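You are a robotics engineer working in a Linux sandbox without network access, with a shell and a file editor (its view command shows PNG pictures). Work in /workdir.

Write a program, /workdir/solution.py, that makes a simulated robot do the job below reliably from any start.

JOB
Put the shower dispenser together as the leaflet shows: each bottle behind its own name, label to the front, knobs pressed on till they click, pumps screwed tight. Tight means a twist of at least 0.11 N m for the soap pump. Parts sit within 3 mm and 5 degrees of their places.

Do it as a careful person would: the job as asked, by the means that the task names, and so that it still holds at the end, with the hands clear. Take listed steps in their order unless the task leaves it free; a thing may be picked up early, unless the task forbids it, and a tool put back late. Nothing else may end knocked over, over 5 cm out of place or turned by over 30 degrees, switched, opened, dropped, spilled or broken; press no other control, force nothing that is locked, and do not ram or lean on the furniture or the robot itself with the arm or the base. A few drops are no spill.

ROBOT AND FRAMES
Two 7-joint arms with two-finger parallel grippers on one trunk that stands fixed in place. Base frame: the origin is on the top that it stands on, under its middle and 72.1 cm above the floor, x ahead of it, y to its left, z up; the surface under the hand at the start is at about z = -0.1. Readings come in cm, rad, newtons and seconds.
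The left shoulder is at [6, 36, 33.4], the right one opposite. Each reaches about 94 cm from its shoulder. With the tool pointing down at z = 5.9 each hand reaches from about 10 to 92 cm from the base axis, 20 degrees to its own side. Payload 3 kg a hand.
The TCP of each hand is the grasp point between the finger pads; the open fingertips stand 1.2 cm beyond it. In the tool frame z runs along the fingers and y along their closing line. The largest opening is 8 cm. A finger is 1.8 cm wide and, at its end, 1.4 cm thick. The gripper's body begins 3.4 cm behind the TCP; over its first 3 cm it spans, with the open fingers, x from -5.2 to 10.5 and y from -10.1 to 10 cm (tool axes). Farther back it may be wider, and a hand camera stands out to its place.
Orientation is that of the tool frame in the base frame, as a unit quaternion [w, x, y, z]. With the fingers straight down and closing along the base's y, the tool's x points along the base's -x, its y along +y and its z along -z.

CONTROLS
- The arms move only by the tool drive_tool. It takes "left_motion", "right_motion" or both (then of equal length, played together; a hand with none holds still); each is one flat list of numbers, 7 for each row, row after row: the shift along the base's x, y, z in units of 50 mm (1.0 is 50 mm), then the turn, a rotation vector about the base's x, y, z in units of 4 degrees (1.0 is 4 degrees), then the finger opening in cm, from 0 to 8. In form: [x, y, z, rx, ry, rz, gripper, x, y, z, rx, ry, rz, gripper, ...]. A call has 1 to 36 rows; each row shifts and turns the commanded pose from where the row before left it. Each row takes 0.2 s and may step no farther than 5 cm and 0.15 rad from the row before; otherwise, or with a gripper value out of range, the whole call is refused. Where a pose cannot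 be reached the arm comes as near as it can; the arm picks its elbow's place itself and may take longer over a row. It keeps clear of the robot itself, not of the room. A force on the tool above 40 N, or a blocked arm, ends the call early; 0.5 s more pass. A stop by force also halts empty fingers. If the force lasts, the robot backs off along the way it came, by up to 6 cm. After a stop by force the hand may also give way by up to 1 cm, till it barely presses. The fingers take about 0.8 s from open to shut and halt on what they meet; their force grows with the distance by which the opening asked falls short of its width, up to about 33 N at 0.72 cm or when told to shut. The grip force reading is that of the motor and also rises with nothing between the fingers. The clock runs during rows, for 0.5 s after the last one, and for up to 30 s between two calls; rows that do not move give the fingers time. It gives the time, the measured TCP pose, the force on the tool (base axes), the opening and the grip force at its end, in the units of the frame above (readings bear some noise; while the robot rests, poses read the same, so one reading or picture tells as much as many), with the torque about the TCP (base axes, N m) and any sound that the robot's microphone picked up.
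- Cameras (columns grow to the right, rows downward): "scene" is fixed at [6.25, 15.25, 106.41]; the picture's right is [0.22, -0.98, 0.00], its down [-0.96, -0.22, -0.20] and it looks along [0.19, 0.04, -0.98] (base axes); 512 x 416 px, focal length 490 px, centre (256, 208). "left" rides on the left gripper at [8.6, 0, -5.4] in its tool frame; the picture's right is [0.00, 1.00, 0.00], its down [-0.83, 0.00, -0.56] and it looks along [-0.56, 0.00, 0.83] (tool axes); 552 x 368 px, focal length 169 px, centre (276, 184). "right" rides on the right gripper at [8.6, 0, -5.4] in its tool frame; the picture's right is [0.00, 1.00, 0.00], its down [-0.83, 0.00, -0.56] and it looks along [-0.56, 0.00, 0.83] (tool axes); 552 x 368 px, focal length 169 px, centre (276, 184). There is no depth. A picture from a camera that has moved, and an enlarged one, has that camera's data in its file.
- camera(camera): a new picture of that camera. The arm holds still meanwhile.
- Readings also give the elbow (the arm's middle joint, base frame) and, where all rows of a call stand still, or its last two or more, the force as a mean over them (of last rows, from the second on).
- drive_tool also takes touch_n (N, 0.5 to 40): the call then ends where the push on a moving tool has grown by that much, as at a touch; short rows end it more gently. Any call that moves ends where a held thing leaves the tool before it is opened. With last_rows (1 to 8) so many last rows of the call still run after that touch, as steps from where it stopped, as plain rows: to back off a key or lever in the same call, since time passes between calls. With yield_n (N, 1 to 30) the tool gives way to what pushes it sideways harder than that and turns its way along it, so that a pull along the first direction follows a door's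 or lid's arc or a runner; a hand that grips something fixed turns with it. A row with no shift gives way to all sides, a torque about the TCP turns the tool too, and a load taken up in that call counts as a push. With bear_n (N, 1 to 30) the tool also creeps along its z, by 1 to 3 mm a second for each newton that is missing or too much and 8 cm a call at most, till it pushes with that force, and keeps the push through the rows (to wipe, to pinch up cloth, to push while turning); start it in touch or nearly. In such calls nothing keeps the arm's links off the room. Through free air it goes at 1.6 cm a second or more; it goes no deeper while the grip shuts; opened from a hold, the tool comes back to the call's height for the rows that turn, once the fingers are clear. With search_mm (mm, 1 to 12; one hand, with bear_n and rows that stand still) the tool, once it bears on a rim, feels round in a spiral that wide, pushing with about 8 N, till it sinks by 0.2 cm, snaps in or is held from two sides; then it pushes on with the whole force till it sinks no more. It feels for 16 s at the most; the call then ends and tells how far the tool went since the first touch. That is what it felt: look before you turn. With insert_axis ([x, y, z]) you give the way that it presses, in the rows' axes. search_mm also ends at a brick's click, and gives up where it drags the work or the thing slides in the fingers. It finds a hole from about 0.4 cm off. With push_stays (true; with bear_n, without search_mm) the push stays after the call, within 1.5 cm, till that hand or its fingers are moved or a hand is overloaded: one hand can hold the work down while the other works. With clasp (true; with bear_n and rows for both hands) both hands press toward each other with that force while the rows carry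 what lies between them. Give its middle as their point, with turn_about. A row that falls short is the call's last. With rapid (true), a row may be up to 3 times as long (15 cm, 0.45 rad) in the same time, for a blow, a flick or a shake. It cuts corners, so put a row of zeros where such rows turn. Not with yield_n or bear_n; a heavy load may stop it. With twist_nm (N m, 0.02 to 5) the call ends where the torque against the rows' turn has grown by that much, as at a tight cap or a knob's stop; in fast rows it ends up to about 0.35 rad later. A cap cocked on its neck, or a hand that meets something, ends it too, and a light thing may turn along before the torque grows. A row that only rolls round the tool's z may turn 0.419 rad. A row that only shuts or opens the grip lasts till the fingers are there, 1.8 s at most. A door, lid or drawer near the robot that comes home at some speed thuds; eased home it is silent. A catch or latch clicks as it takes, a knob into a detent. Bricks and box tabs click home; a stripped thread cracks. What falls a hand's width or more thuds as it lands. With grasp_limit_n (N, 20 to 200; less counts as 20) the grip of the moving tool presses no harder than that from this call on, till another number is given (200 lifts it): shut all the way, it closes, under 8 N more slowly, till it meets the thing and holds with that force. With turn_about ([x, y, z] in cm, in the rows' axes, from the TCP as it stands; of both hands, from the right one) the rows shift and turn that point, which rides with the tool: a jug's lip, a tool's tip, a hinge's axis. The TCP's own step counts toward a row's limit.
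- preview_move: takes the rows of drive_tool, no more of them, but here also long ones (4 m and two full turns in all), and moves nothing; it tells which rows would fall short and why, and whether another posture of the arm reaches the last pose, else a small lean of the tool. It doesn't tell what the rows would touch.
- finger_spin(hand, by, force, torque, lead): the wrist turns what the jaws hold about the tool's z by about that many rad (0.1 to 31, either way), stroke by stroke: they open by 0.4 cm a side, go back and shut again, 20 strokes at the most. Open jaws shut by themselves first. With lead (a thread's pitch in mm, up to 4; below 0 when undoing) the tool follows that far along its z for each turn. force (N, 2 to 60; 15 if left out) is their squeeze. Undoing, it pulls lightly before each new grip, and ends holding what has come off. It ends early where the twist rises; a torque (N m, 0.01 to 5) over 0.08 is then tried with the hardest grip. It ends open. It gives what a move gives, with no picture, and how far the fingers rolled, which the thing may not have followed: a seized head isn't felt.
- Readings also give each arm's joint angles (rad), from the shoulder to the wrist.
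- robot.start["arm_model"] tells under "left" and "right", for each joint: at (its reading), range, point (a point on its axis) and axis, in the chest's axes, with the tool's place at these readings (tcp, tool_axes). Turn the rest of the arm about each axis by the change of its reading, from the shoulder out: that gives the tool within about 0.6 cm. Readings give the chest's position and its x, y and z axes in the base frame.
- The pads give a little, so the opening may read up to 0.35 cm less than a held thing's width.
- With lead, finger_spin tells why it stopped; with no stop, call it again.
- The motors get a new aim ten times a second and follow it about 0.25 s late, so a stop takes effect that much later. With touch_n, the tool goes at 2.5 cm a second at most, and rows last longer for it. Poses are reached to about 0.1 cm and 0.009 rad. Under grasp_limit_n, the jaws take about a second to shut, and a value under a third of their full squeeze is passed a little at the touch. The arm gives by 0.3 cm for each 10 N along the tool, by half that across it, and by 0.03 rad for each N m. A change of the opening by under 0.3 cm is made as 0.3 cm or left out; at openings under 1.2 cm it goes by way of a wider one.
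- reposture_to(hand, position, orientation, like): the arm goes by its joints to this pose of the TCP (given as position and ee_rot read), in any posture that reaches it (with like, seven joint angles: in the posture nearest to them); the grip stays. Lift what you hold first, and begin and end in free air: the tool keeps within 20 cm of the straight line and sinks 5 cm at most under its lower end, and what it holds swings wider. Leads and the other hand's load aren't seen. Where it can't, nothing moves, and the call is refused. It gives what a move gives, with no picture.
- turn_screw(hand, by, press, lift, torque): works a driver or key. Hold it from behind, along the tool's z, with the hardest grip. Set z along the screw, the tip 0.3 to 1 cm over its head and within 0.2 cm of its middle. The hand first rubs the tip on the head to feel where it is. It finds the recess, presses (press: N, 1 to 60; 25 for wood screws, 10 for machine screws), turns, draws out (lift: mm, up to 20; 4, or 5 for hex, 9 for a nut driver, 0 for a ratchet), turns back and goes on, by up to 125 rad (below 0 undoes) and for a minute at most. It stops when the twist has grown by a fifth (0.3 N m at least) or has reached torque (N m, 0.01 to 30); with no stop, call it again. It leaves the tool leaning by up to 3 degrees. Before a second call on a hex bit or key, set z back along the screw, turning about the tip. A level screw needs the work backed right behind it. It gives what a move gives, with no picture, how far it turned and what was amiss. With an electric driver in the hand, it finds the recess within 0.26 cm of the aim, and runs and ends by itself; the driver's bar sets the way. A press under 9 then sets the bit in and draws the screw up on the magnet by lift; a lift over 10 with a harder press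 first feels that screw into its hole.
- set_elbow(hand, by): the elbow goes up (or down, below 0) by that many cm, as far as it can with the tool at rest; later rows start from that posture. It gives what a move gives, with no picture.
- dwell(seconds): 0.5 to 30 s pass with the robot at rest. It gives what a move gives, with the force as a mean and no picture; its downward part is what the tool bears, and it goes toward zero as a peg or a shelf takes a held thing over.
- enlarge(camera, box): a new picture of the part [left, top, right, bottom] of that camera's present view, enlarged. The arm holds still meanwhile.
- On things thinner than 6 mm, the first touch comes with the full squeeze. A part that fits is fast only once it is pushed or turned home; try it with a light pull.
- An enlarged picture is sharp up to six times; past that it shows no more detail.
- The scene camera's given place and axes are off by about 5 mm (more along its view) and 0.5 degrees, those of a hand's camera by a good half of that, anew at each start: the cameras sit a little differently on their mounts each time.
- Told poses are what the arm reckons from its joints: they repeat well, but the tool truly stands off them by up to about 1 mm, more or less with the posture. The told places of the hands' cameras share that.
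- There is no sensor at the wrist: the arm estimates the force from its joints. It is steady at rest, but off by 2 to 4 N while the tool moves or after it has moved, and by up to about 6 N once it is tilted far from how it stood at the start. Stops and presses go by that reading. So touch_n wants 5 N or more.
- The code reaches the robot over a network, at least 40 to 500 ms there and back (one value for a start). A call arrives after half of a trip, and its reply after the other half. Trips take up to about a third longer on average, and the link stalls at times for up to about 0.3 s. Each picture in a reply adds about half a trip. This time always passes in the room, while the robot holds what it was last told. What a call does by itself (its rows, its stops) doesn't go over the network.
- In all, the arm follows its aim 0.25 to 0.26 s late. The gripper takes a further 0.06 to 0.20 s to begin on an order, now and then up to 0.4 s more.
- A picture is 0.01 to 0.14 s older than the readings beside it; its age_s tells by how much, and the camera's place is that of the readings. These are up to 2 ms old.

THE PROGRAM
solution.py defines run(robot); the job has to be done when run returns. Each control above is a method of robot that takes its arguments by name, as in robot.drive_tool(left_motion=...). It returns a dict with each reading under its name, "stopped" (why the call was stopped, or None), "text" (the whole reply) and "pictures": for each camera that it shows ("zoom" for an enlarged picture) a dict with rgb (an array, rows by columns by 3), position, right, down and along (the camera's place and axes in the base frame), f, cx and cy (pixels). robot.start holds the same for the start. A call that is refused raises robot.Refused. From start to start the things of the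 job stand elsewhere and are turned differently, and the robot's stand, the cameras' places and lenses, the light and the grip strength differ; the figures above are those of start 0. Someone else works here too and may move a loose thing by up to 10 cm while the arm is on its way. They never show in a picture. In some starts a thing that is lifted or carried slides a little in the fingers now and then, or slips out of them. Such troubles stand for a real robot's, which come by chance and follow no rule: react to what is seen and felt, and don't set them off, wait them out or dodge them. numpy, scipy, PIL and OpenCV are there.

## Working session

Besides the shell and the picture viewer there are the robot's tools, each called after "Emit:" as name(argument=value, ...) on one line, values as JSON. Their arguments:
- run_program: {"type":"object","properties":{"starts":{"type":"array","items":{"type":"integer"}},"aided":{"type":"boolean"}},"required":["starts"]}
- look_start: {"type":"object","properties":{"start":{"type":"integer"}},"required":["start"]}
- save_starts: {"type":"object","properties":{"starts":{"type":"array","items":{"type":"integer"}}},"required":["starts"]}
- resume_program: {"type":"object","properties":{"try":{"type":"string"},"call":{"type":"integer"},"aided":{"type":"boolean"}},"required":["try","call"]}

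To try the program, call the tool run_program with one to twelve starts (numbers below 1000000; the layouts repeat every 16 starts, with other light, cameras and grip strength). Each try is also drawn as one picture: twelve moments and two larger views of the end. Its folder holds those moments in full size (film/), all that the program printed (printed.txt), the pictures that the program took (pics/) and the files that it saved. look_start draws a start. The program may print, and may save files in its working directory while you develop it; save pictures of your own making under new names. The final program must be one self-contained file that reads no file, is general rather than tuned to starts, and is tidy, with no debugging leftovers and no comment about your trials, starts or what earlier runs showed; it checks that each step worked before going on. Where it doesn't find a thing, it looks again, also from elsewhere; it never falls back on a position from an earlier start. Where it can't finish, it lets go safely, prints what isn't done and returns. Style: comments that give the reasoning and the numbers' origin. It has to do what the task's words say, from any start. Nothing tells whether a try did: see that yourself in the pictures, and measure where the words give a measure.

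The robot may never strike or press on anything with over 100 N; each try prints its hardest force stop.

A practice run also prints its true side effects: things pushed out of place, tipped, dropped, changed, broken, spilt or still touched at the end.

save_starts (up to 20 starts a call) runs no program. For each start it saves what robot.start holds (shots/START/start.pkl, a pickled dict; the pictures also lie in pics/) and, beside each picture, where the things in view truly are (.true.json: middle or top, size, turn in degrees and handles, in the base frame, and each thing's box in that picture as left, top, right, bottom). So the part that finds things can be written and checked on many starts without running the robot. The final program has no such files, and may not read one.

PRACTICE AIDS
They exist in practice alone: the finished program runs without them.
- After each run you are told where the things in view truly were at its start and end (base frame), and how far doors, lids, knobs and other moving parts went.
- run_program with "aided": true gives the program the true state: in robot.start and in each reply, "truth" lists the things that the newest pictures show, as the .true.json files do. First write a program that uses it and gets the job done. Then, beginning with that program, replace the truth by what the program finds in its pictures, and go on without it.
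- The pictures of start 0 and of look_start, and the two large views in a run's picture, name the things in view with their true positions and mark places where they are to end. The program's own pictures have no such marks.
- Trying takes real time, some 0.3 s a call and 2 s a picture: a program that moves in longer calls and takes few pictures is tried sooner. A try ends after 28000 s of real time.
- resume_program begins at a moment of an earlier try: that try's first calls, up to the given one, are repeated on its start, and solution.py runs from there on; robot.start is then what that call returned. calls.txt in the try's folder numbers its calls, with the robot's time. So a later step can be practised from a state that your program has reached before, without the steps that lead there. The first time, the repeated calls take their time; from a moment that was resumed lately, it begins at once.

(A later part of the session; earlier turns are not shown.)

```bash
cd /workdir; cat src/78_handle.py
```

```text
# ---------------------------------------------------------------------------
# Taking parts and setting them down
# ---------------------------------------------------------------------------

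class Handling:
    GAPE = 1.4          # how much wider than a part the fingers open to take it
    LOOSE = 0.7         # ... and to let it go
    HOME = 0.25         # a part that stops higher than this above its seat isn't in (3 mm are allowed)
    ELBOW_ROOM = 20.0   # round a fallen part: half the hand's width, and as much for its lean
    TOUCH = 7.0         # N; the force estimate is off by up to 4 N in motion

    def __init__(self, survey):
        self.survey, self.kit, self.eyes = survey, survey.kit, survey.eyes
        self.body, self.room = survey.body, survey.room
        self.tried = []     # (hand, posture) of the ways tried with the present part
        self.uses = 0       # how often it has been offered to its seat since it was gripped

    def clear_of(self, part, pose, tool):
        """How far the hand has to go straight up to be off the part, or the part out of what it stands in."""
        fingers = apply(pose, part.shape.corners)[:, 2].max() - tool[2, 3] + 1.9
        caddy = self.kit.caddy.pose
        if min(apart(pose, caddy @ seat) for seat in part.seats) < 4:
            return max(fingers, part.entry + 0.6)
        if part.shape is PUMP and tilt(pose) < 0.5:
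            return TUBE + 0.8
        return fingers

    def dips(self, hand, part, poses, holds, spare):
        """Body.dips for each pose of the part and hold on it. Equal tool poses are planned once."""
        goals = np.array(poses) @ np.array(holds)
        keys = np.round(goals[:, :3].reshape(len(goals), -1), 2) + 0.0
        _, first, back = np.unique(keys, axis=0, return_index=True, return_inverse=True)
        heights = [self.clear_of(part, poses[k % len(poses)], goals[k]) for k in first]
        openings = np.array([part.span_at(holds[k % len(holds)]) + spare for k in first])
        costs, joints = self.body.dips(hand, goals[first], heights, openings, self.body.surroundings(part))
        return costs[back.ravel()], joints[back.ravel()]

    def picks(self, part, cornered=False):
        """(cost, hand, hold, postures) of each way to take the part, the cheapest first."""
        found, holds = [], part.present_holds(cornered)
        for hand in HANDS * bool(holds):
            costs, joints = self.dips(hand, part, [part.pose], [hold for _, hold in holds], self.GAPE)
            found += [(cost + extra, hand, hold, postures)
                      for (extra, hold), cost, postures in zip(holds, costs, joints) if np.isfinite(cost)]
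        if not cornered and sum(pick[0] < 3 for pick in found) < 5:
            return self.picks(part, True)
        return sorted(found, key=lambda pick: pick[0])

    def costs(self, hand, part, holds, poses, spare):
        """A table of what it costs to have the part in each of these holds (rows) at each of these poses."""
        costs = self.dips(hand, part, list(poses) * len(holds), [hold for hold in holds for _ in poses], spare)[0]
        return costs.reshape(len(holds), -1)

    def ways(self, part, picks, targets, onward=0.0):
        """Those picks with which the part can go to one of the targets, at their whole cost, the cheapest first."""
        found = []
        for hand in HANDS:
            own = [pick for pick in picks if pick[1] == hand]
            if own and len(targets):
                ends = (self.costs(hand, part, [pick[2] for pick in own], targets, self.LOOSE) + onward).min(1)
                found += [(pick[0] + end, *pick[1:]) for pick, end in zip(own, ends) if np.isfinite(end)]
        return sorted(found, key=lambda way: way[0])

    def relays(self, part, picks):
        """Like ways, to a spot on the table."""
        return picks and self.ways(part, picks[:20], *self.stations(part, *picks[0][1:3]))

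    def free_spots(self, part, hands, rest=np.eye(4)):
        """Poses with room all round, well within these hands' reach. A pump stands only in the rack."""
        room, body, kit = self.room, self.body, self.kit
        yaws = np.array([spin(z=heading(kit.caddy.pose) + yaw) for yaw in ALL_ROUND]) @ rest
        if part.shape is PUMP and tilt(rest) < 0.5:
            others = [pump.pose for pump in kit.pumps if pump is not part and pump.pose is not None]
            return np.vstack([frame(hole) @ yaws for hole in apply(kit.rack.pose, RACK_HOLES)
                              if all(apart(frame(hole), pose) > 2 for pose in others)])
        spots = room.spots(4.0, 14.0)
        poses = np.array([frame(spot) @ yaws for spot in spots])
        blocks = Blocks(room.placed([part]) + [(BAR, room.bar_rest)] + body.fixed)
        balls = carried(poses.reshape(-1, 4, 4), load_balls(part.shape, np.eye(4)))
        gaps = blocks.gap(*balls, 8.0).reshape(len(spots), -1)
        unease = sum(np.maximum(np.abs(np.linalg.norm((spots - body.arms[hand].shoulder)[:, :2], axis=1) - 51) - 12, 0)
                     for hand in hands) - 2 * gaps.max(1)
        unease += np.maximum(10 - spots[:, 0], 0)       # the camera's boom is in the way of spots behind the robot
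        for other in kit.parts:
            if other.fallen and other is not part and other.pose is not None:
                unease += 3 * np.maximum(self.ELBOW_ROOM + 3 - np.linalg.norm(spots - other.middle, axis=1), 0)
        chosen = []
        for k in np.argsort(unease):
            if len(chosen) < 5 and gaps[k].max() > 2 and np.all(np.linalg.norm(spots[chosen] - spots[k], axis=1) > 9):
                chosen.append(k)
        return poses[chosen][gaps[chosen] > 2]

    def stations(self, part, hand, hold):
        """Poses in which this hand might leave the part, and what it would cost to get it from each to its seat."""
        extras, holds = (np.array(column) for column in zip(*part.holds))
        seats = [self.kit.caddy.pose @ seat for seat in self.kit.free_seats(part)]
        poses, costs = [], []
        for taker in HANDS if part.is_firm(hold) or not part.fallen else ():
            spots = self.free_spots(part, {hand, taker})
            if len(spots):
                onward = extras + self.costs(taker, part, holds, seats, self.LOOSE).min(1)
                best = np.argsort(onward)[:3]
                poses += list(spots)
                # A spot with no known way on is still better than none.
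                totals = onward[best, None] + self.costs(taker, part, holds[best], spots, self.GAPE)
                costs += list(totals.min(0, initial=20))
        if part.fallen:
            least = min(costs, default=0)
            for extra, rest in part.stopovers(hold):
                # Where the fingertips stand out beyond the part, it is let go that much higher.
                spots = self.free_spots(part, {hand}, shift(z=max(0, FINGERTIP - (rest @ hold)[2, 3])) @ rest)
                poses += list(spots)
                costs += [least + extra] * len(spots)
        return poses, np.array(costs)

    def best_first(self, ways):
        """(way, whether to search thoroughly for a route to it): up to eight ways, then the best three again.

        Each one tried counts against those like it, so that retries differ."""
        def repeats(hand, posture):
            return sum(hand == used and np.abs(posture - joints).max() < 0.4 for used, joints in self.tried)

        ways, given = list(ways), []
        for _ in range(min(8, len(ways))):
            way = ways.pop(np.argmin([cost + 0.7 * repeats(hand, postures[0]) for cost, hand, _, postures in ways]))
            self.tried.append((way[1], way[3][0]))
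            given.append(way)
            yield way, False
        yield from ((way, True) for way in given[:3])

    def way_in(self, hand, part, pose, hold, joints, spare):
        """Postures from travelling height down to the hold on the part, or None."""
        body = self.body
        balls = np.vstack([HAND_BALLS, finger_balls(part.span_at(hold) + spare)])
        way = body.way_out(hand, joints[1], [(balls, self.room.blocks([part], [(part.shape, pose)])),
                                             (load_balls(part.shape, inverse(hold)), body.surroundings(part))])
        return way and [*way[::-1], joints[0]]

    def come_near(self, hand, way, thorough):
        """Travel to the start of a way in. Its tool poses from there, or None if the robot won't go it."""
        if way is None:
            return None
        rolled = [way[-1] + angle * (np.arange(7) == 6) for angle in ALL_ROUND[::3]]
        passed = [joints for leg in zip(way, way[1:]) for joints in np.linspace(*leg, 3)]
        try:
            self.body.travel(hand, way[0], passed + rolled, thorough)
        except NoWay as reason:
            print('   no way', reason) #DEV
            return None
        poses = list(self.body.arms[hand].tool_pose(way))
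        return poses[1:] if self.body.can_glide(hand, poses[1:] + poses[-2::-1]) else None

    def approach(self, part, ways):
        """Bring open fingers over the part, in the first of these ways that the robot can go: (hand, hold)."""
        body = self.body
        for (_, hand, hold, joints), thorough in self.best_first(ways):
            print('take', part.name, hand, round(_, 2), P(hold), joints[0]) #DEV
            poses = self.come_near(hand, self.way_in(hand, part, part.pose, hold, joints, self.GAPE), thorough)
            if poses:
                break
        else:
            raise NoWay(f"the {part.name} is out of reach")
        body.set_opening(hand, part.span_at(hold) + self.GAPE)
        view = self.eyes.wide(hand)
        if part.seat is None:
            self.survey.confirm(part, view, roughly=True)
        for gone in self.survey.review(view):
            raise Trouble(f"the {gone.name} is not where it was")
        body.descend(hand, poses[:-1])
        print('   legs', len(poses), 'drift', body.joints(hand) - joints[1]) #DEV
        return hand, hold

    def grip(self, hand, part, hold):
        """Go down to the hold from straight above it, and shut the fingers."""
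        body, goal = self.body, part.pose @ hold
        body.glide_exactly(hand, shift(z=body.tool(hand)[2, 3] - goal[2, 3]) @ goal, 0.08)
        body.step_to(hand, goal, speed=2.5, touch_n=self.TOUCH)
        if apart(body.tool(hand), goal) > 0.25:
            raise Trouble(f"the fingers met something on their way round the {part.name}")
        grip = inverse(body.tool(hand)) @ part.pose
        # At full speed the jaws would hit the dish's thin rim with a jolt.
        body.set_opening(hand, 0, wait=3, grasp_limit_n=30.0 if part.shape is DISH else 200.0)
        print('   width', body.opening(hand)) #DEV
        if not 0.6 * part.width_at(hold) < body.opening(hand) < part.span_at(hold) + 0.3:
            raise Trouble(f"the fingers did not close on the {part.name}")
        body.load[hand], self.uses = (part, grip), 0

    def take(self, part, ways):
        """Grip and lift the part. Returns the hand."""
        planned = part.pose
        hand, hold = self.approach(part, ways)
        self.survey.confirm(part, self.eyes.close(hand, part.corners(), 2.0))
        if angle_between(part.pose, planned) > 0.7:
            raise Trouble(f"the label of the {part.name} is on another side than it seemed")
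        self.grip(hand, part, hold)
        self.body.rise(hand)
        self.measure_grip(hand)
        return hand

    def measure_grip(self, hand):
        """See how the part really sits in the fingers. The pads leave it little play but along their faces."""
        body, eyes, (part, grip) = self.body, self.eyes, self.body.load[hand]
        if not part.is_firm(inverse(grip)):
            return
        body.settle()
        tool = body.tool(hand)
        part.pose = tool @ grip
        view = eyes.close(hand, part.corners(), 1.0)
        spread = (0.3, 0.05, 0.1, 0.02, 0.05, 0.05 if part.period else 0)
        # A wide search may lock on to edges behind the part, so one that expects no shift competes with it.
        pose, support = max((eyes.measure(part, part.pose, [view], *search, axes=tool) for search in
                             ((spread, (0.6, 0.2, 0, 0)), ((0.06, 0.05, 0.05, 0.01, 0.015, spread[5]), (0.15, 0, 0)))),
                            key=lambda entry: entry[1])
        if support < 0.68:
            # Under the usual 0.7 to 0.85: it may have slid or swung between the pads.
            wide = eyes.wide(hand)
            slid = [tool @ shift(x, 0, z) @ spin(y=angle) @ grip for x in np.arange(-1.2, 1.3, 0.6)
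                    for z in np.arange(-0.5, 1.6, 0.5) for angle in np.sinh(np.linspace(-3, 3, 15)) / 8]
            found = [(likeness(wide, part, trial, wide.robot)[0], trial) for trial in slid]
            for _, trial in sorted(found, key=lambda entry: -entry[0])[:6]:
                trial = eyes.measure(part, trial, [wide], (0.5, 0.05, 0.5, 0.02, 0.2, spread[5]), (0.6, 0.2), tool)[0]
                trial, better = eyes.measure(part, trial, [view], spread, (0.2, 0, 0), tool)
                if better > support + 0.05:
                    pose, support = trial, better
        if angle_between(pose, part.pose) > 0.04:
            # A fit is drawn toward its first guess, so a large turn takes a second one.
            pose = eyes.measure(part, pose, [view], spread, (0.2, 0, 0), tool)[0]
        part.pose, body.load[hand] = pose, (part, inverse(tool) @ pose)
        d = body.load[hand][1] @ inverse(grip); print('   grip', d[:3, 3], np.degrees(turn_vector(d[:3, :3])), round(support, 2)) #DEV
        show(view, [(part.shape, part.pose)], 'grip') #DEV
        change = body.load[hand][1] @ inverse(grip)
        if apart(change, np.eye(4)) > 0.5 or angle_between(change, np.eye(4)) > 0.15:
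            raise Trouble(f"the {part.name} has slid in the fingers, so its way is planned anew")

    def bring(self, hand, targets, onward=0.0):
        """Carry the load to just over the handiest of these poses; returns its index."""
        part, grip = self.body.load[hand]
        if not len(targets):
            raise NoWay(f"there is no free place for the {part.name}")
        raised = [shift(z=0.2) @ target for target in targets]
        costs, joints = self.dips(hand, part, raised, [inverse(grip)], self.LOOSE)
        costs += onward
        ways = [(costs[k], hand, k, joints[k]) for k in np.flatnonzero(np.isfinite(costs))]
        for (_, _, k, _), thorough in self.best_first(ways):
            way = self.way_in(hand, part, raised[k], inverse(grip), joints[k], self.LOOSE)
            poses = self.come_near(hand, way, thorough)
            if poses:
                self.body.descend(hand, poses[:-1])
                print('   legs', len(poses), 'drift', self.body.joints(hand) - joints[k, 1], joints[k, 1]) #DEV
                return k
        raise NoWay(f"the {part.name} cannot be brought to its place as it is held")

    def hold_at(self, hand, pose):
        self.body.glide_exactly(hand, pose @ inverse(self.body.load[hand][1]))

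    def lower(self, hand, pose, beyond=0.5, force=TOUCH, speed=1.5):
        """Let the load down toward a pose until it meets something. Returns how far above it that is."""
        part = self.body.load[hand][0]
        self.body.step(hand, UP * (pose[2, 3] - part.pose[2, 3] - beyond), speed=speed, touch_n=force)
        print('   lowered', P(inverse(pose) @ part.pose), self.body.force(hand), bool(self.body.readings["stopped"])) #DEV
        return part.pose[2, 3] - pose[2, 3]

    def lower_into(self, hand, pose, height, asides, speed=1.5):
        """Let the load down into an opening. Where it bears on a rim, lift it off and try a little to the side."""
        for aside in [(0, 0, 0), *asides]:
            goal = frame(aside) @ pose
            self.hold_at(hand, shift(z=height) @ goal)
            stop = self.lower(hand, goal, speed=speed)
            if stop < self.HOME:
                return
            print('   BESIDE') #DEV
            height = stop + 0.4
            self.body.step(hand, 0.4 * UP, speed=2.0)
        raise Trouble(f"the {self.body.load[hand][0].name} did not go down into its place")

    def set_down(self, hand):
        """Leave the load on the table or in the rack, to take it anew from there."""
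        (part, grip), rack = self.body.load[hand], self.kit.rack
        spots, onward = self.stations(part, hand, inverse(grip))
        try:
            spot = spots[self.bring(hand, spots, onward)]
        except NoWay:
            part.fallen = True      # it may have swung so far in the fingers that they cannot stand it up
            raise
        print('   station', P(spot)) #DEV
        in_rack = part.shape is PUMP and tilt(spot) < 0.5
        if in_rack:
            view = self.eyes.close(hand, rack.corners(), 1.0)
            seen = self.eyes.measure(rack, rack.pose, [view], (0.3, 0.3, 0, 0, 0, 0.01), (0.4, 0.15, 0))[0]
            print('   rack', P(inverse(rack.pose) @ seen)); show(view, [(RACK, seen)], 'rack') #DEV
            spot, rack.pose = seen @ inverse(rack.pose) @ spot, seen
        self.measure_grip(hand)
        if in_rack:
            # The hand's camera hardly tells whether the tube leans toward it, so the tip may be off that way.
            across = unit(np.cross(UP, self.body.tool(hand)[:3, 1]))
            self.lower_into(hand, shift(z=TUBE - 1) @ spot, 2.0, np.outer((0.4, -0.4, 0.8, -0.8), across))
            self.body.gets_to(hand, shift(z=2.0) @ spot @ inverse(self.body.load[hand][1]), touch_n=self.TOUCH)
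        else:
            self.hold_at(hand, shift(z=2.0) @ spot)
        exact = tilt(spot) < 0.1 and not in_rack and part.is_firm(inverse(grip))
        if self.lower(hand, spot, speed=2.0) > (0.4 if exact else 2.0):
            raise Trouble(f"something is under the {part.name}")
        self.body.release(hand, self.GAPE)
        part.pose, part.askew, part.fallen = spot, False, False
        self.body.rise(hand)
        if tilt(spot) > 0.1:
            part.lose()
```

```bash
cd /workdir; cat src/79_fit.py src/80_job.py
```

```text
# ---------------------------------------------------------------------------
# Fitting parts to the caddy
# ---------------------------------------------------------------------------

class Fitting:
    GIVE = np.array([0.015, 0.015, 0.03])       # cm by which the arm yields to a newton
    OVERRUN = 0.5       # rad past the thread's end: plain to see, yet the nozzle stays clear of the fingers

    def __init__(self, handling):
        self.handling, self.survey = handling, handling.survey
        self.kit, self.eyes, self.body = handling.kit, handling.eyes, handling.body

    def fit(self, hand):
        """Seat the load, make it fast if it is a knob or a pump, and let go. False if it can't get there."""
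        part = self.body.load[hand][0]
        seats = self.kit.free_seats(part)
        try:
            seat = seats[self.handling.bring(hand, [self.kit.caddy.pose @ seat for seat in seats])]
        except NoWay:
            return False
        self.aim(hand)
        work = {DISH: self.lay_in, KNOB: self.press_on, PUMP: self.set_on}.get(part.shape, self.slide_in)
        work(hand, part, seat)
        self.body.release(hand, self.handling.LOOSE)
        return True

    def fasten(self, part):
        """Come back to a knob or a pump that is in its place, but still loose."""
        handling = self.handling
        hand, hold = handling.approach(part, handling.picks(part))
        self.survey.measure_caddy(hand)
        if part.shape is PUMP:
            handling.grip(hand, part, hold)
            self.screw(hand, part)
            self.body.release(hand, handling.LOOSE)
        else:
            # Shut fingertips on its top cannot slide along it, as a grip can.
            self.body.set_opening(hand, 0, wait=3)
            tips = frame(apply(part.pose, (0, 0, KNOB_HIGH + 0.5)), self.body.tool(hand)[:3, :3])
            self.body.glide_exactly(hand, tips @ shift(z=-FINGERTIP))
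            self.press(hand, part, self.body.force(hand), self.body.catches)

    def check(self, part):
        """See whether the part is in its seat, and fast if it has to be."""
        view, fast = self.survey.view_seated(part), part.clicked or part.shape is not KNOB
        if part.shape is PUMP:
            lag = self.survey.nozzle_lag(part, view)
            self.turn(part, -lag)
            print('   lag', round(lag, 2), 'turned', round(part.turned, 2)) #DEV
            fast = lag > self.OVERRUN / 3
        if not self.survey.is_in_seat(part, view):
            part.doubts += 1
            # A second look may clear the doubt. If not, what isn't fast yet is treated as if it had been dropped.
            if part.doubts % 2 == 0 and not (part.clicked or part.turned):
                part.seat = None
                part.lose()
            raise Trouble(f"the {part.name} does not look properly seated")
        part.done, part.doubts = fast, 0

    def aim(self, hand):
        """Measure load and caddy with one camera in one posture, so that their errors cancel."""
        body, caddy, here = self.body, self.kit.caddy, self.body.tool(hand)

        def shown(tool):
            return self.eyes.share_past_load(hand, tool, apply(caddy.pose, CADDY.points[::5]))

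        if body.load[hand][0].shape in (BAR, DISH):
            # These hide what they go onto, so the hand steps aside, best to the front, till a quarter of that shows.
            front = -here[:3, 1] * np.sign(here[:3, 1] @ caddy.pose[:3, 1])
            asides = [frame(side * front + back * here[:3, 0] * (1, 1, 0) + up * UP) @ here
                      for side in (5, -5, 3, 10, -10, 15) for up in (1.5, 6, 12) for back in (3, 0)]
            asides.sort(key=lambda aside: -min(shown(aside), 0.25))
            body.step_to(hand, next((aside for aside in asides if body.is_free(hand, aside)), here), speed=4.0)
        if shown(body.tool(hand)) > 0.08:
            self.survey.measure_caddy(hand)
        if apart(body.tool(hand), here) > 1:
            body.glide(hand, here, speed=4.0)
        self.handling.measure_grip(hand)

    def slide_in(self, hand, part, seat):
        caddy = self.kit.caddy.pose
        asides = [0.14 * side * caddy[:3, axis] for axis in (1, 0) for side in (-1, 1)]     # there is 1 mm of play
        self.handling.lower_into(hand, caddy @ seat, part.entry + 0.4, asides)
        self.kit.put(part, seat)

    # -- the dish -----------------------------------------------------------------

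    def feel(self, hand, way):
        """Creep this way until the load touches, and ease off again. False if it meets nothing."""
        touched = self.body.step(hand, way, speed=0.3, touch_n=6.0)["stopped"]
        print('   felt', P(inverse(self.kit.caddy.pose @ shift(0, DISH_Y, FLOOR)) @ self.kit.dish.pose), self.body.force(hand), bool(touched), [(t['centre'], t.get('tilt'), t.get('foot_top_z')) for t in self.body.readings.get('truth', []) if 'dish' in t['name']]) #DEV
        self.body.step(hand, -0.06 * unit(way), speed=0.3)
        return bool(touched)

    def lay_in(self, hand, dish, seat):
        """The dish has under 1 mm of play, less than the camera may be off by, so it is put in by touch.

        It comes down clear of the wall behind it, to just over the 0.7 cm lip, and is brought up to that wall.
        The end that is farther from the fingers is let down on the lip, and drops in when the other is pushed home."""
        handling, caddy = self.handling, self.kit.caddy.pose
        end = np.copysign(1, (self.body.tool(hand) - dish.pose)[:3, 3] @ caddy[:3, 0])
        out = caddy @ shift(-0.35 * end, -0.5) @ seat
        handling.hold_at(hand, shift(z=dish.entry + 0.4) @ out)
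        if handling.lower(hand, shift(z=0.85) @ out, beyond=0) > 0.4:
            raise Trouble("the dish met something on its way down")
        self.feel(hand, 0.9 * caddy[:3, 1])
        for _ in range(3):
            if handling.lower(hand, caddy @ seat, speed=0.5) > 0.55:
                self.feel(hand, 0.6 * caddy[:3, 1])
            elif not self.feel(hand, 0.9 * end * caddy[:3, 0]):
                break
            elif handling.lower(hand, caddy @ seat, speed=0.5) < handling.HOME:
                return self.kit.put(dish, seat)
        raise Trouble("the dish did not go down into its place")

    # -- knobs ------------------------------------------------------------------

    def press(self, hand, knob, unloaded, catches):
        """Push down step by step until it clicks, up to a third over the 25 N that such a fit may take."""
        body = self.body
        for _ in range(18):
            push = body.force(hand) - unloaded
            print('   press', body.tool(hand)[:3, 3], push, body.catches) #DEV
            if body.catches > catches or push[2] > 31:
                break
            # It needs a straight push, and a stretched arm strays sideways as it presses.
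            body.step(hand, (*(self.GIVE * push)[:2], -0.13), speed=0.7)
        body.step(hand, self.GIVE * (body.force(hand) - unloaded), speed=2.5)
        knob.clicked = body.catches > catches
        print('   eased', body.tool(hand)[:3, 3], body.force(hand) - unloaded, body.catches) #DEV

    def press_on(self, hand, knob, seat):
        body, goal = self.body, self.kit.caddy.pose @ seat
        self.handling.hold_at(hand, shift(z=knob.entry + 0.3) @ goal)
        unloaded, catches = body.force(hand), body.catches
        # Its bore is a sliding fit that takes about 10 N. If it bears on the pin's tip, the hand feels round.
        if self.handling.lower(hand, goal, force=12.0, speed=0.6) > 1.0:
            body.step(hand, wait=3, bear_n=10.0, search_mm=4.0, insert_axis=[0.0, 0.0, -1.0])
            print('   FELT', P(inverse(goal) @ knob.pose)) #DEV
            if knob.pose[2, 3] > goal[2, 3] + 1.0:
                raise Trouble("the knob did not find its pin")
        self.kit.put(knob, seat)
        self.press(hand, knob, unloaded, catches)

    # -- pumps --------------------------------------------------------------------

    def set_on(self, hand, pump, seat):
        handling = self.handling
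        handling.hold_at(hand, shift(z=pump.entry + 0.4) @ self.kit.caddy.pose @ seat)
        if handling.lower(hand, shift(z=2.0) @ self.kit.caddy.pose @ seat, beyond=0, speed=2.5) > 0.5:
            raise Trouble("the pump's tube did not go into the bottle")
        self.aim(hand)
        # It is not rubbed round on the neck, since a rocking bottle levers the bar against the knobs.
        asides = [(0.12 * x, 0.12 * y, 0) for x, y in itertools.product((0, 1, -1), repeat=2)][1:]
        handling.lower_into(hand, self.kit.caddy.pose @ seat, 1.5, sorted(asides, key=np.linalg.norm), speed=1.0)
        self.kit.put(pump, seat)
        pump.turned = 0.0
        self.screw(hand, pump)

    def turn(self, pump, angle):
        """Note that the pump has gone on down its thread."""
        pump.turned += angle
        self.kit.put(pump, pump.seat @ shift(z=-LEAD * angle / (2 * np.pi)) @ spin(z=-angle))

    def room_to_turn(self, hand, pump, way):
        """How far the hand can go round the pump: clockwise (way 1), which tightens, or back (-1)."""
        body, arm, axis = self.body, self.body.arms[hand], frame(pump.pose[:3, 3])
        here = body.tool(hand)
        most = abs((arm.high if way * arm.roll_sign > 0 else arm.low)[6] - body.joints(hand)[6]) - 0.2
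        if tilt(here) < np.pi - 0.1:
            most = min(most, 0.65)      # a leaning hand would swing the whole arm round
        poses = [axis @ spin(z=-way * angle) @ inverse(axis) @ here for angle in np.arange(0.1, most, 0.1)]
        return 0.1 * body.free_steps(hand, poses, body.surroundings(pump), HAND_BALLS)

    def shift_grip(self, hand, pump):
        """Let go, pass over the nozzle, and take the head again with the wrist wound back."""
        body = self.body
        body.release(hand, self.handling.GAPE)
        body.step(hand, 2.4 * UP, speed=5.0)
        above = shift(z=2.4) @ pump.pose @ pump.holds[0][1]
        skew = heading(body.tool(hand)) - heading(above)
        if tilt(body.tool(hand)) < np.pi - 0.05:
            body.glide(hand, above @ spin(z=-skew), speed=4.0)
        # The nozzle may point to either side of the hand, so the holds are half a turn apart.
        back = self.room_to_turn(hand, pump, -1)
        back -= (skew + back) % np.pi
        if back < 0.3:
            raise Trouble("the hand has no room to turn the pump")
        body.step(hand, twist=back * UP, rate=1.5)
        self.handling.grip(hand, pump, pump.holds[0][1] @ spin(z=-skew - back))

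    def screw(self, hand, pump):
        """Turn the pump to its thread's end and on, so that the fingers, at their full grip, slip round its head.

        That takes about 0.4 N m, and it shows afterwards as a lag of the nozzle. The torque estimate is off by
        0.2 N m, too much to tell 0.11 by, so it only guards against a much harder stop."""
        body = self.body
        body.trail[hand].clear()        # it won't lead back from where the wrist ends up
        end = THREAD if pump.turned < THREAD else pump.turned + np.pi
        while pump.turned < end + self.OVERRUN - 0.05:
            # The overrun is made slowly and in one grip.
            last = pump.turned > end - 0.25
            wanted = end + (self.OVERRUN if last else -0.15) - pump.turned
            leaning = pump.turned > 0 and tilt(body.tool(hand)) < np.pi - 0.1
            if leaning or self.room_to_turn(hand, pump, 1) < (wanted if last else 0.3):
                self.shift_grip(hand, pump)
            angle, before = min(self.room_to_turn(hand, pump, 1), wanted), body.tool(hand)
            # The thread takes the collar under a light push.
            push = {"bear_n": 5.0} if pump.turned == 0 or end > THREAD else {}
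            stopped = body.step(hand, -UP * LEAD * angle / (2 * np.pi), -angle * UP,
                                rate=0.3 if last or end > THREAD else 0.74, twist_nm=0.8 if last else 0.5,
                                turn_about=(pump.pose - before)[:3, 3].tolist(), **push)["stopped"]
            angle = (heading(before) - heading(body.tool(hand)) + 0.3) % (2 * np.pi) - 0.3
            print('   turned', round(pump.turned + angle, 2), stopped, P(inverse(self.kit.caddy.pose) @ pump.pose), body.force(hand), body.readings[f'{hand}_ft_torque']) #DEV
            self.turn(pump, angle)
            if stopped or angle < 0.05:
                break


# ---------------------------------------------------------------------------
# The job
# ---------------------------------------------------------------------------

class Job:
    ATTEMPTS = 20       # for each part
    DETOUR = 2.0        # the cost of setting a part down on the way, against that of awkward postures

    def __init__(self, robot):
        self.kit = Kit()
        self.room = Room(self.kit.things)
        self.body = Body(robot, self.room)
        self.eyes = Eyes(self.body)
        self.survey = Survey(self.kit, self.eyes)
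        self.handling = Handling(self.survey)
        self.fitting = Fitting(self.handling)
        self.robot = robot #DEV

    def work(self):
        if not self.insist("looking round", self.survey.begin, lambda: self.room.bar_rest is not None, 4):
            return
        for part in self.kit.parts:
            checkpoint(self, self.kit.parts.index(part)) #DEV
            # Later parts can go on over one that is in its place, even if it couldn't be confirmed.
            if not self.assemble(part) and part.seat is None:
                return
            self.secure_knobs(part)

    def insist(self, what, step, is_done, attempts):
        bumped = False
        for _ in range(attempts):
            try:
                self.clear_hands()
                if bumped:
                    # Something isn't where it was taken to be. Looking for the caddy also checks all round it.
                    bumped = False
                    self.kit.lose_caddy()
                step()
            except Trouble as trouble:
                print(f"{what}: {trouble}")
                bumped |= isinstance(trouble, Bump)
                print('TROUBLE at call', self.robot.n) #DEV
                checkpoint(self, f't{self.robot.n}') #DEV
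            if is_done():
                return True
        return False

    def assemble(self, part, attempts=ATTEMPTS):
        def step():
            self.survey.locate(self.kit.caddy, part, *self.kit.bottles, *self.kit.pumps)
            if part.seat is None:
                self.place(part)
            elif not part.doubts % 2 and part.shape in (KNOB, PUMP) and not part.clicked:
                self.fitting.fasten(part)
            if part.seat is not None and not part.done:
                self.fitting.check(part)

        self.handling.tried.clear()
        return self.insist(part.name, step, lambda: part.done, attempts)

    def secure_knobs(self, latest):
        """A pop tells that a knob has come out of its catch: most likely the one next to the latest part."""
        knobs = [knob for knob in self.kit.knobs if knob.clicked]
        knobs.sort(key=lambda knob: apart(knob.seat, latest.seat))
        if self.body.catches >= len(knobs):
            return
        print("A knob has popped loose, so it is pressed on again.")
        for attempts, knob in itertools.product((1, 6), knobs):
            if self.body.catches < len(knobs):
                knob.clicked = knob.done = False
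                self.assemble(knob, attempts)
        for knob in knobs:
            knob.clicked = knob.done = self.body.catches >= len(knobs)

    def place(self, part):
        """Carry the part to its seat or, if no good hold suits both ends, to a spot from where one does."""
        handling, kit = self.handling, self.kit
        hand = next((hand for hand, load in self.body.load.items() if load), None)
        if hand is None:
            if not part.fallen:
                self.survey.find_label(part)
            # Ways that are open in the model, yet fail again and again, count as shut.
            picks = handling.picks(part) if len(handling.tried) < 24 else []
            seats = [kit.caddy.pose @ seat for seat in kit.free_seats(part)]
            ways = handling.ways(part, [pick for pick in picks if part.is_ready(pick[2])], seats)
            if not ways or ways[0][0] > picks[0][0] + self.DETOUR:
                relays = handling.relays(part, picks)
                if relays and (not ways or relays[0][0] + self.DETOUR < ways[0][0]):
                    print('RELAY') #DEV
                    return handling.set_down(handling.take(part, relays))
            if not ways:
                return self.make_room(part)
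            hand = handling.take(part, ways)
        held, grip = self.body.load[hand]
        # After three tries in one grip, that grip may be what is wrong.
        handling.uses += 1
        if not (held is part and handling.uses <= 3 and part.is_ready(inverse(grip)) and self.fitting.fit(hand)):
            handling.set_down(hand)

    def make_room(self, part):
        """No hand can get at the part, so the nearest bottle that is still on the table is moved off."""
        handling = self.handling
        handling.tried.clear()
        near = [bottle for bottle in self.kit.bottles if bottle is not part and bottle.seat is None
                and np.linalg.norm(bottle.middle - part.middle) < handling.ELBOW_ROOM]
        for bottle in sorted(near, key=lambda bottle: np.linalg.norm(bottle.middle - part.middle)):
            relays = handling.relays(bottle, handling.picks(bottle))
            if relays:
                return handling.set_down(handling.take(bottle, relays))
        part.lose()
        raise NoWay(f"no hand can get at the {part.name}")

    def clear_hands(self):
        body = self.body
        for hand in HANDS:
            # What is in its seat may be fast there, and must not be pulled on.
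            if body.load[hand] and body.load[hand][0].seat is not None:
                body.release(hand)
            if not body.load[hand] and body.asked[hand] == 0:
                body.set_opening(hand, body.opening(hand) + 1.0, wait=3)
            body.rise(hand)

    def put_down(self):
        def step():
            self.survey.locate(self.kit.caddy)
            self.handling.set_down(hand)

        for hand in HANDS:
            if self.body.load[hand]:
                self.insist("putting down", step, lambda: not self.body.load[hand], 2)

    def let_go(self):
        """Whatever is still held is left right under the hand."""
        body = self.body
        for hand in HANDS:
            if body.load[hand]:
                body.trail[hand].append(body.tool(hand))
                height = body.load[hand][0].corners()[:, 2].min() - self.room.level
                body.step(hand, -height * UP, touch_n=self.handling.TOUCH)
                body.release(hand)


def run(robot):
    robot = Proxy(robot) #DEV
    job = Job(robot)
    for stage in (job.work, job.put_down, job.let_go, job.clear_hands):
        try:
            stage()
        except Exception as trouble:     # whatever went wrong, the hands still have to let go and get clear
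            print(f"Stopped: {trouble}.")
            import traceback; print(traceback.format_exc()) #DEV
    missing = [part.name for part in job.kit.parts if not part.done]
    print("Not done: " + ", ".join(missing) if missing else "The dispenser is put together.")
    print('cpu', time.process_time()) #DEV
```

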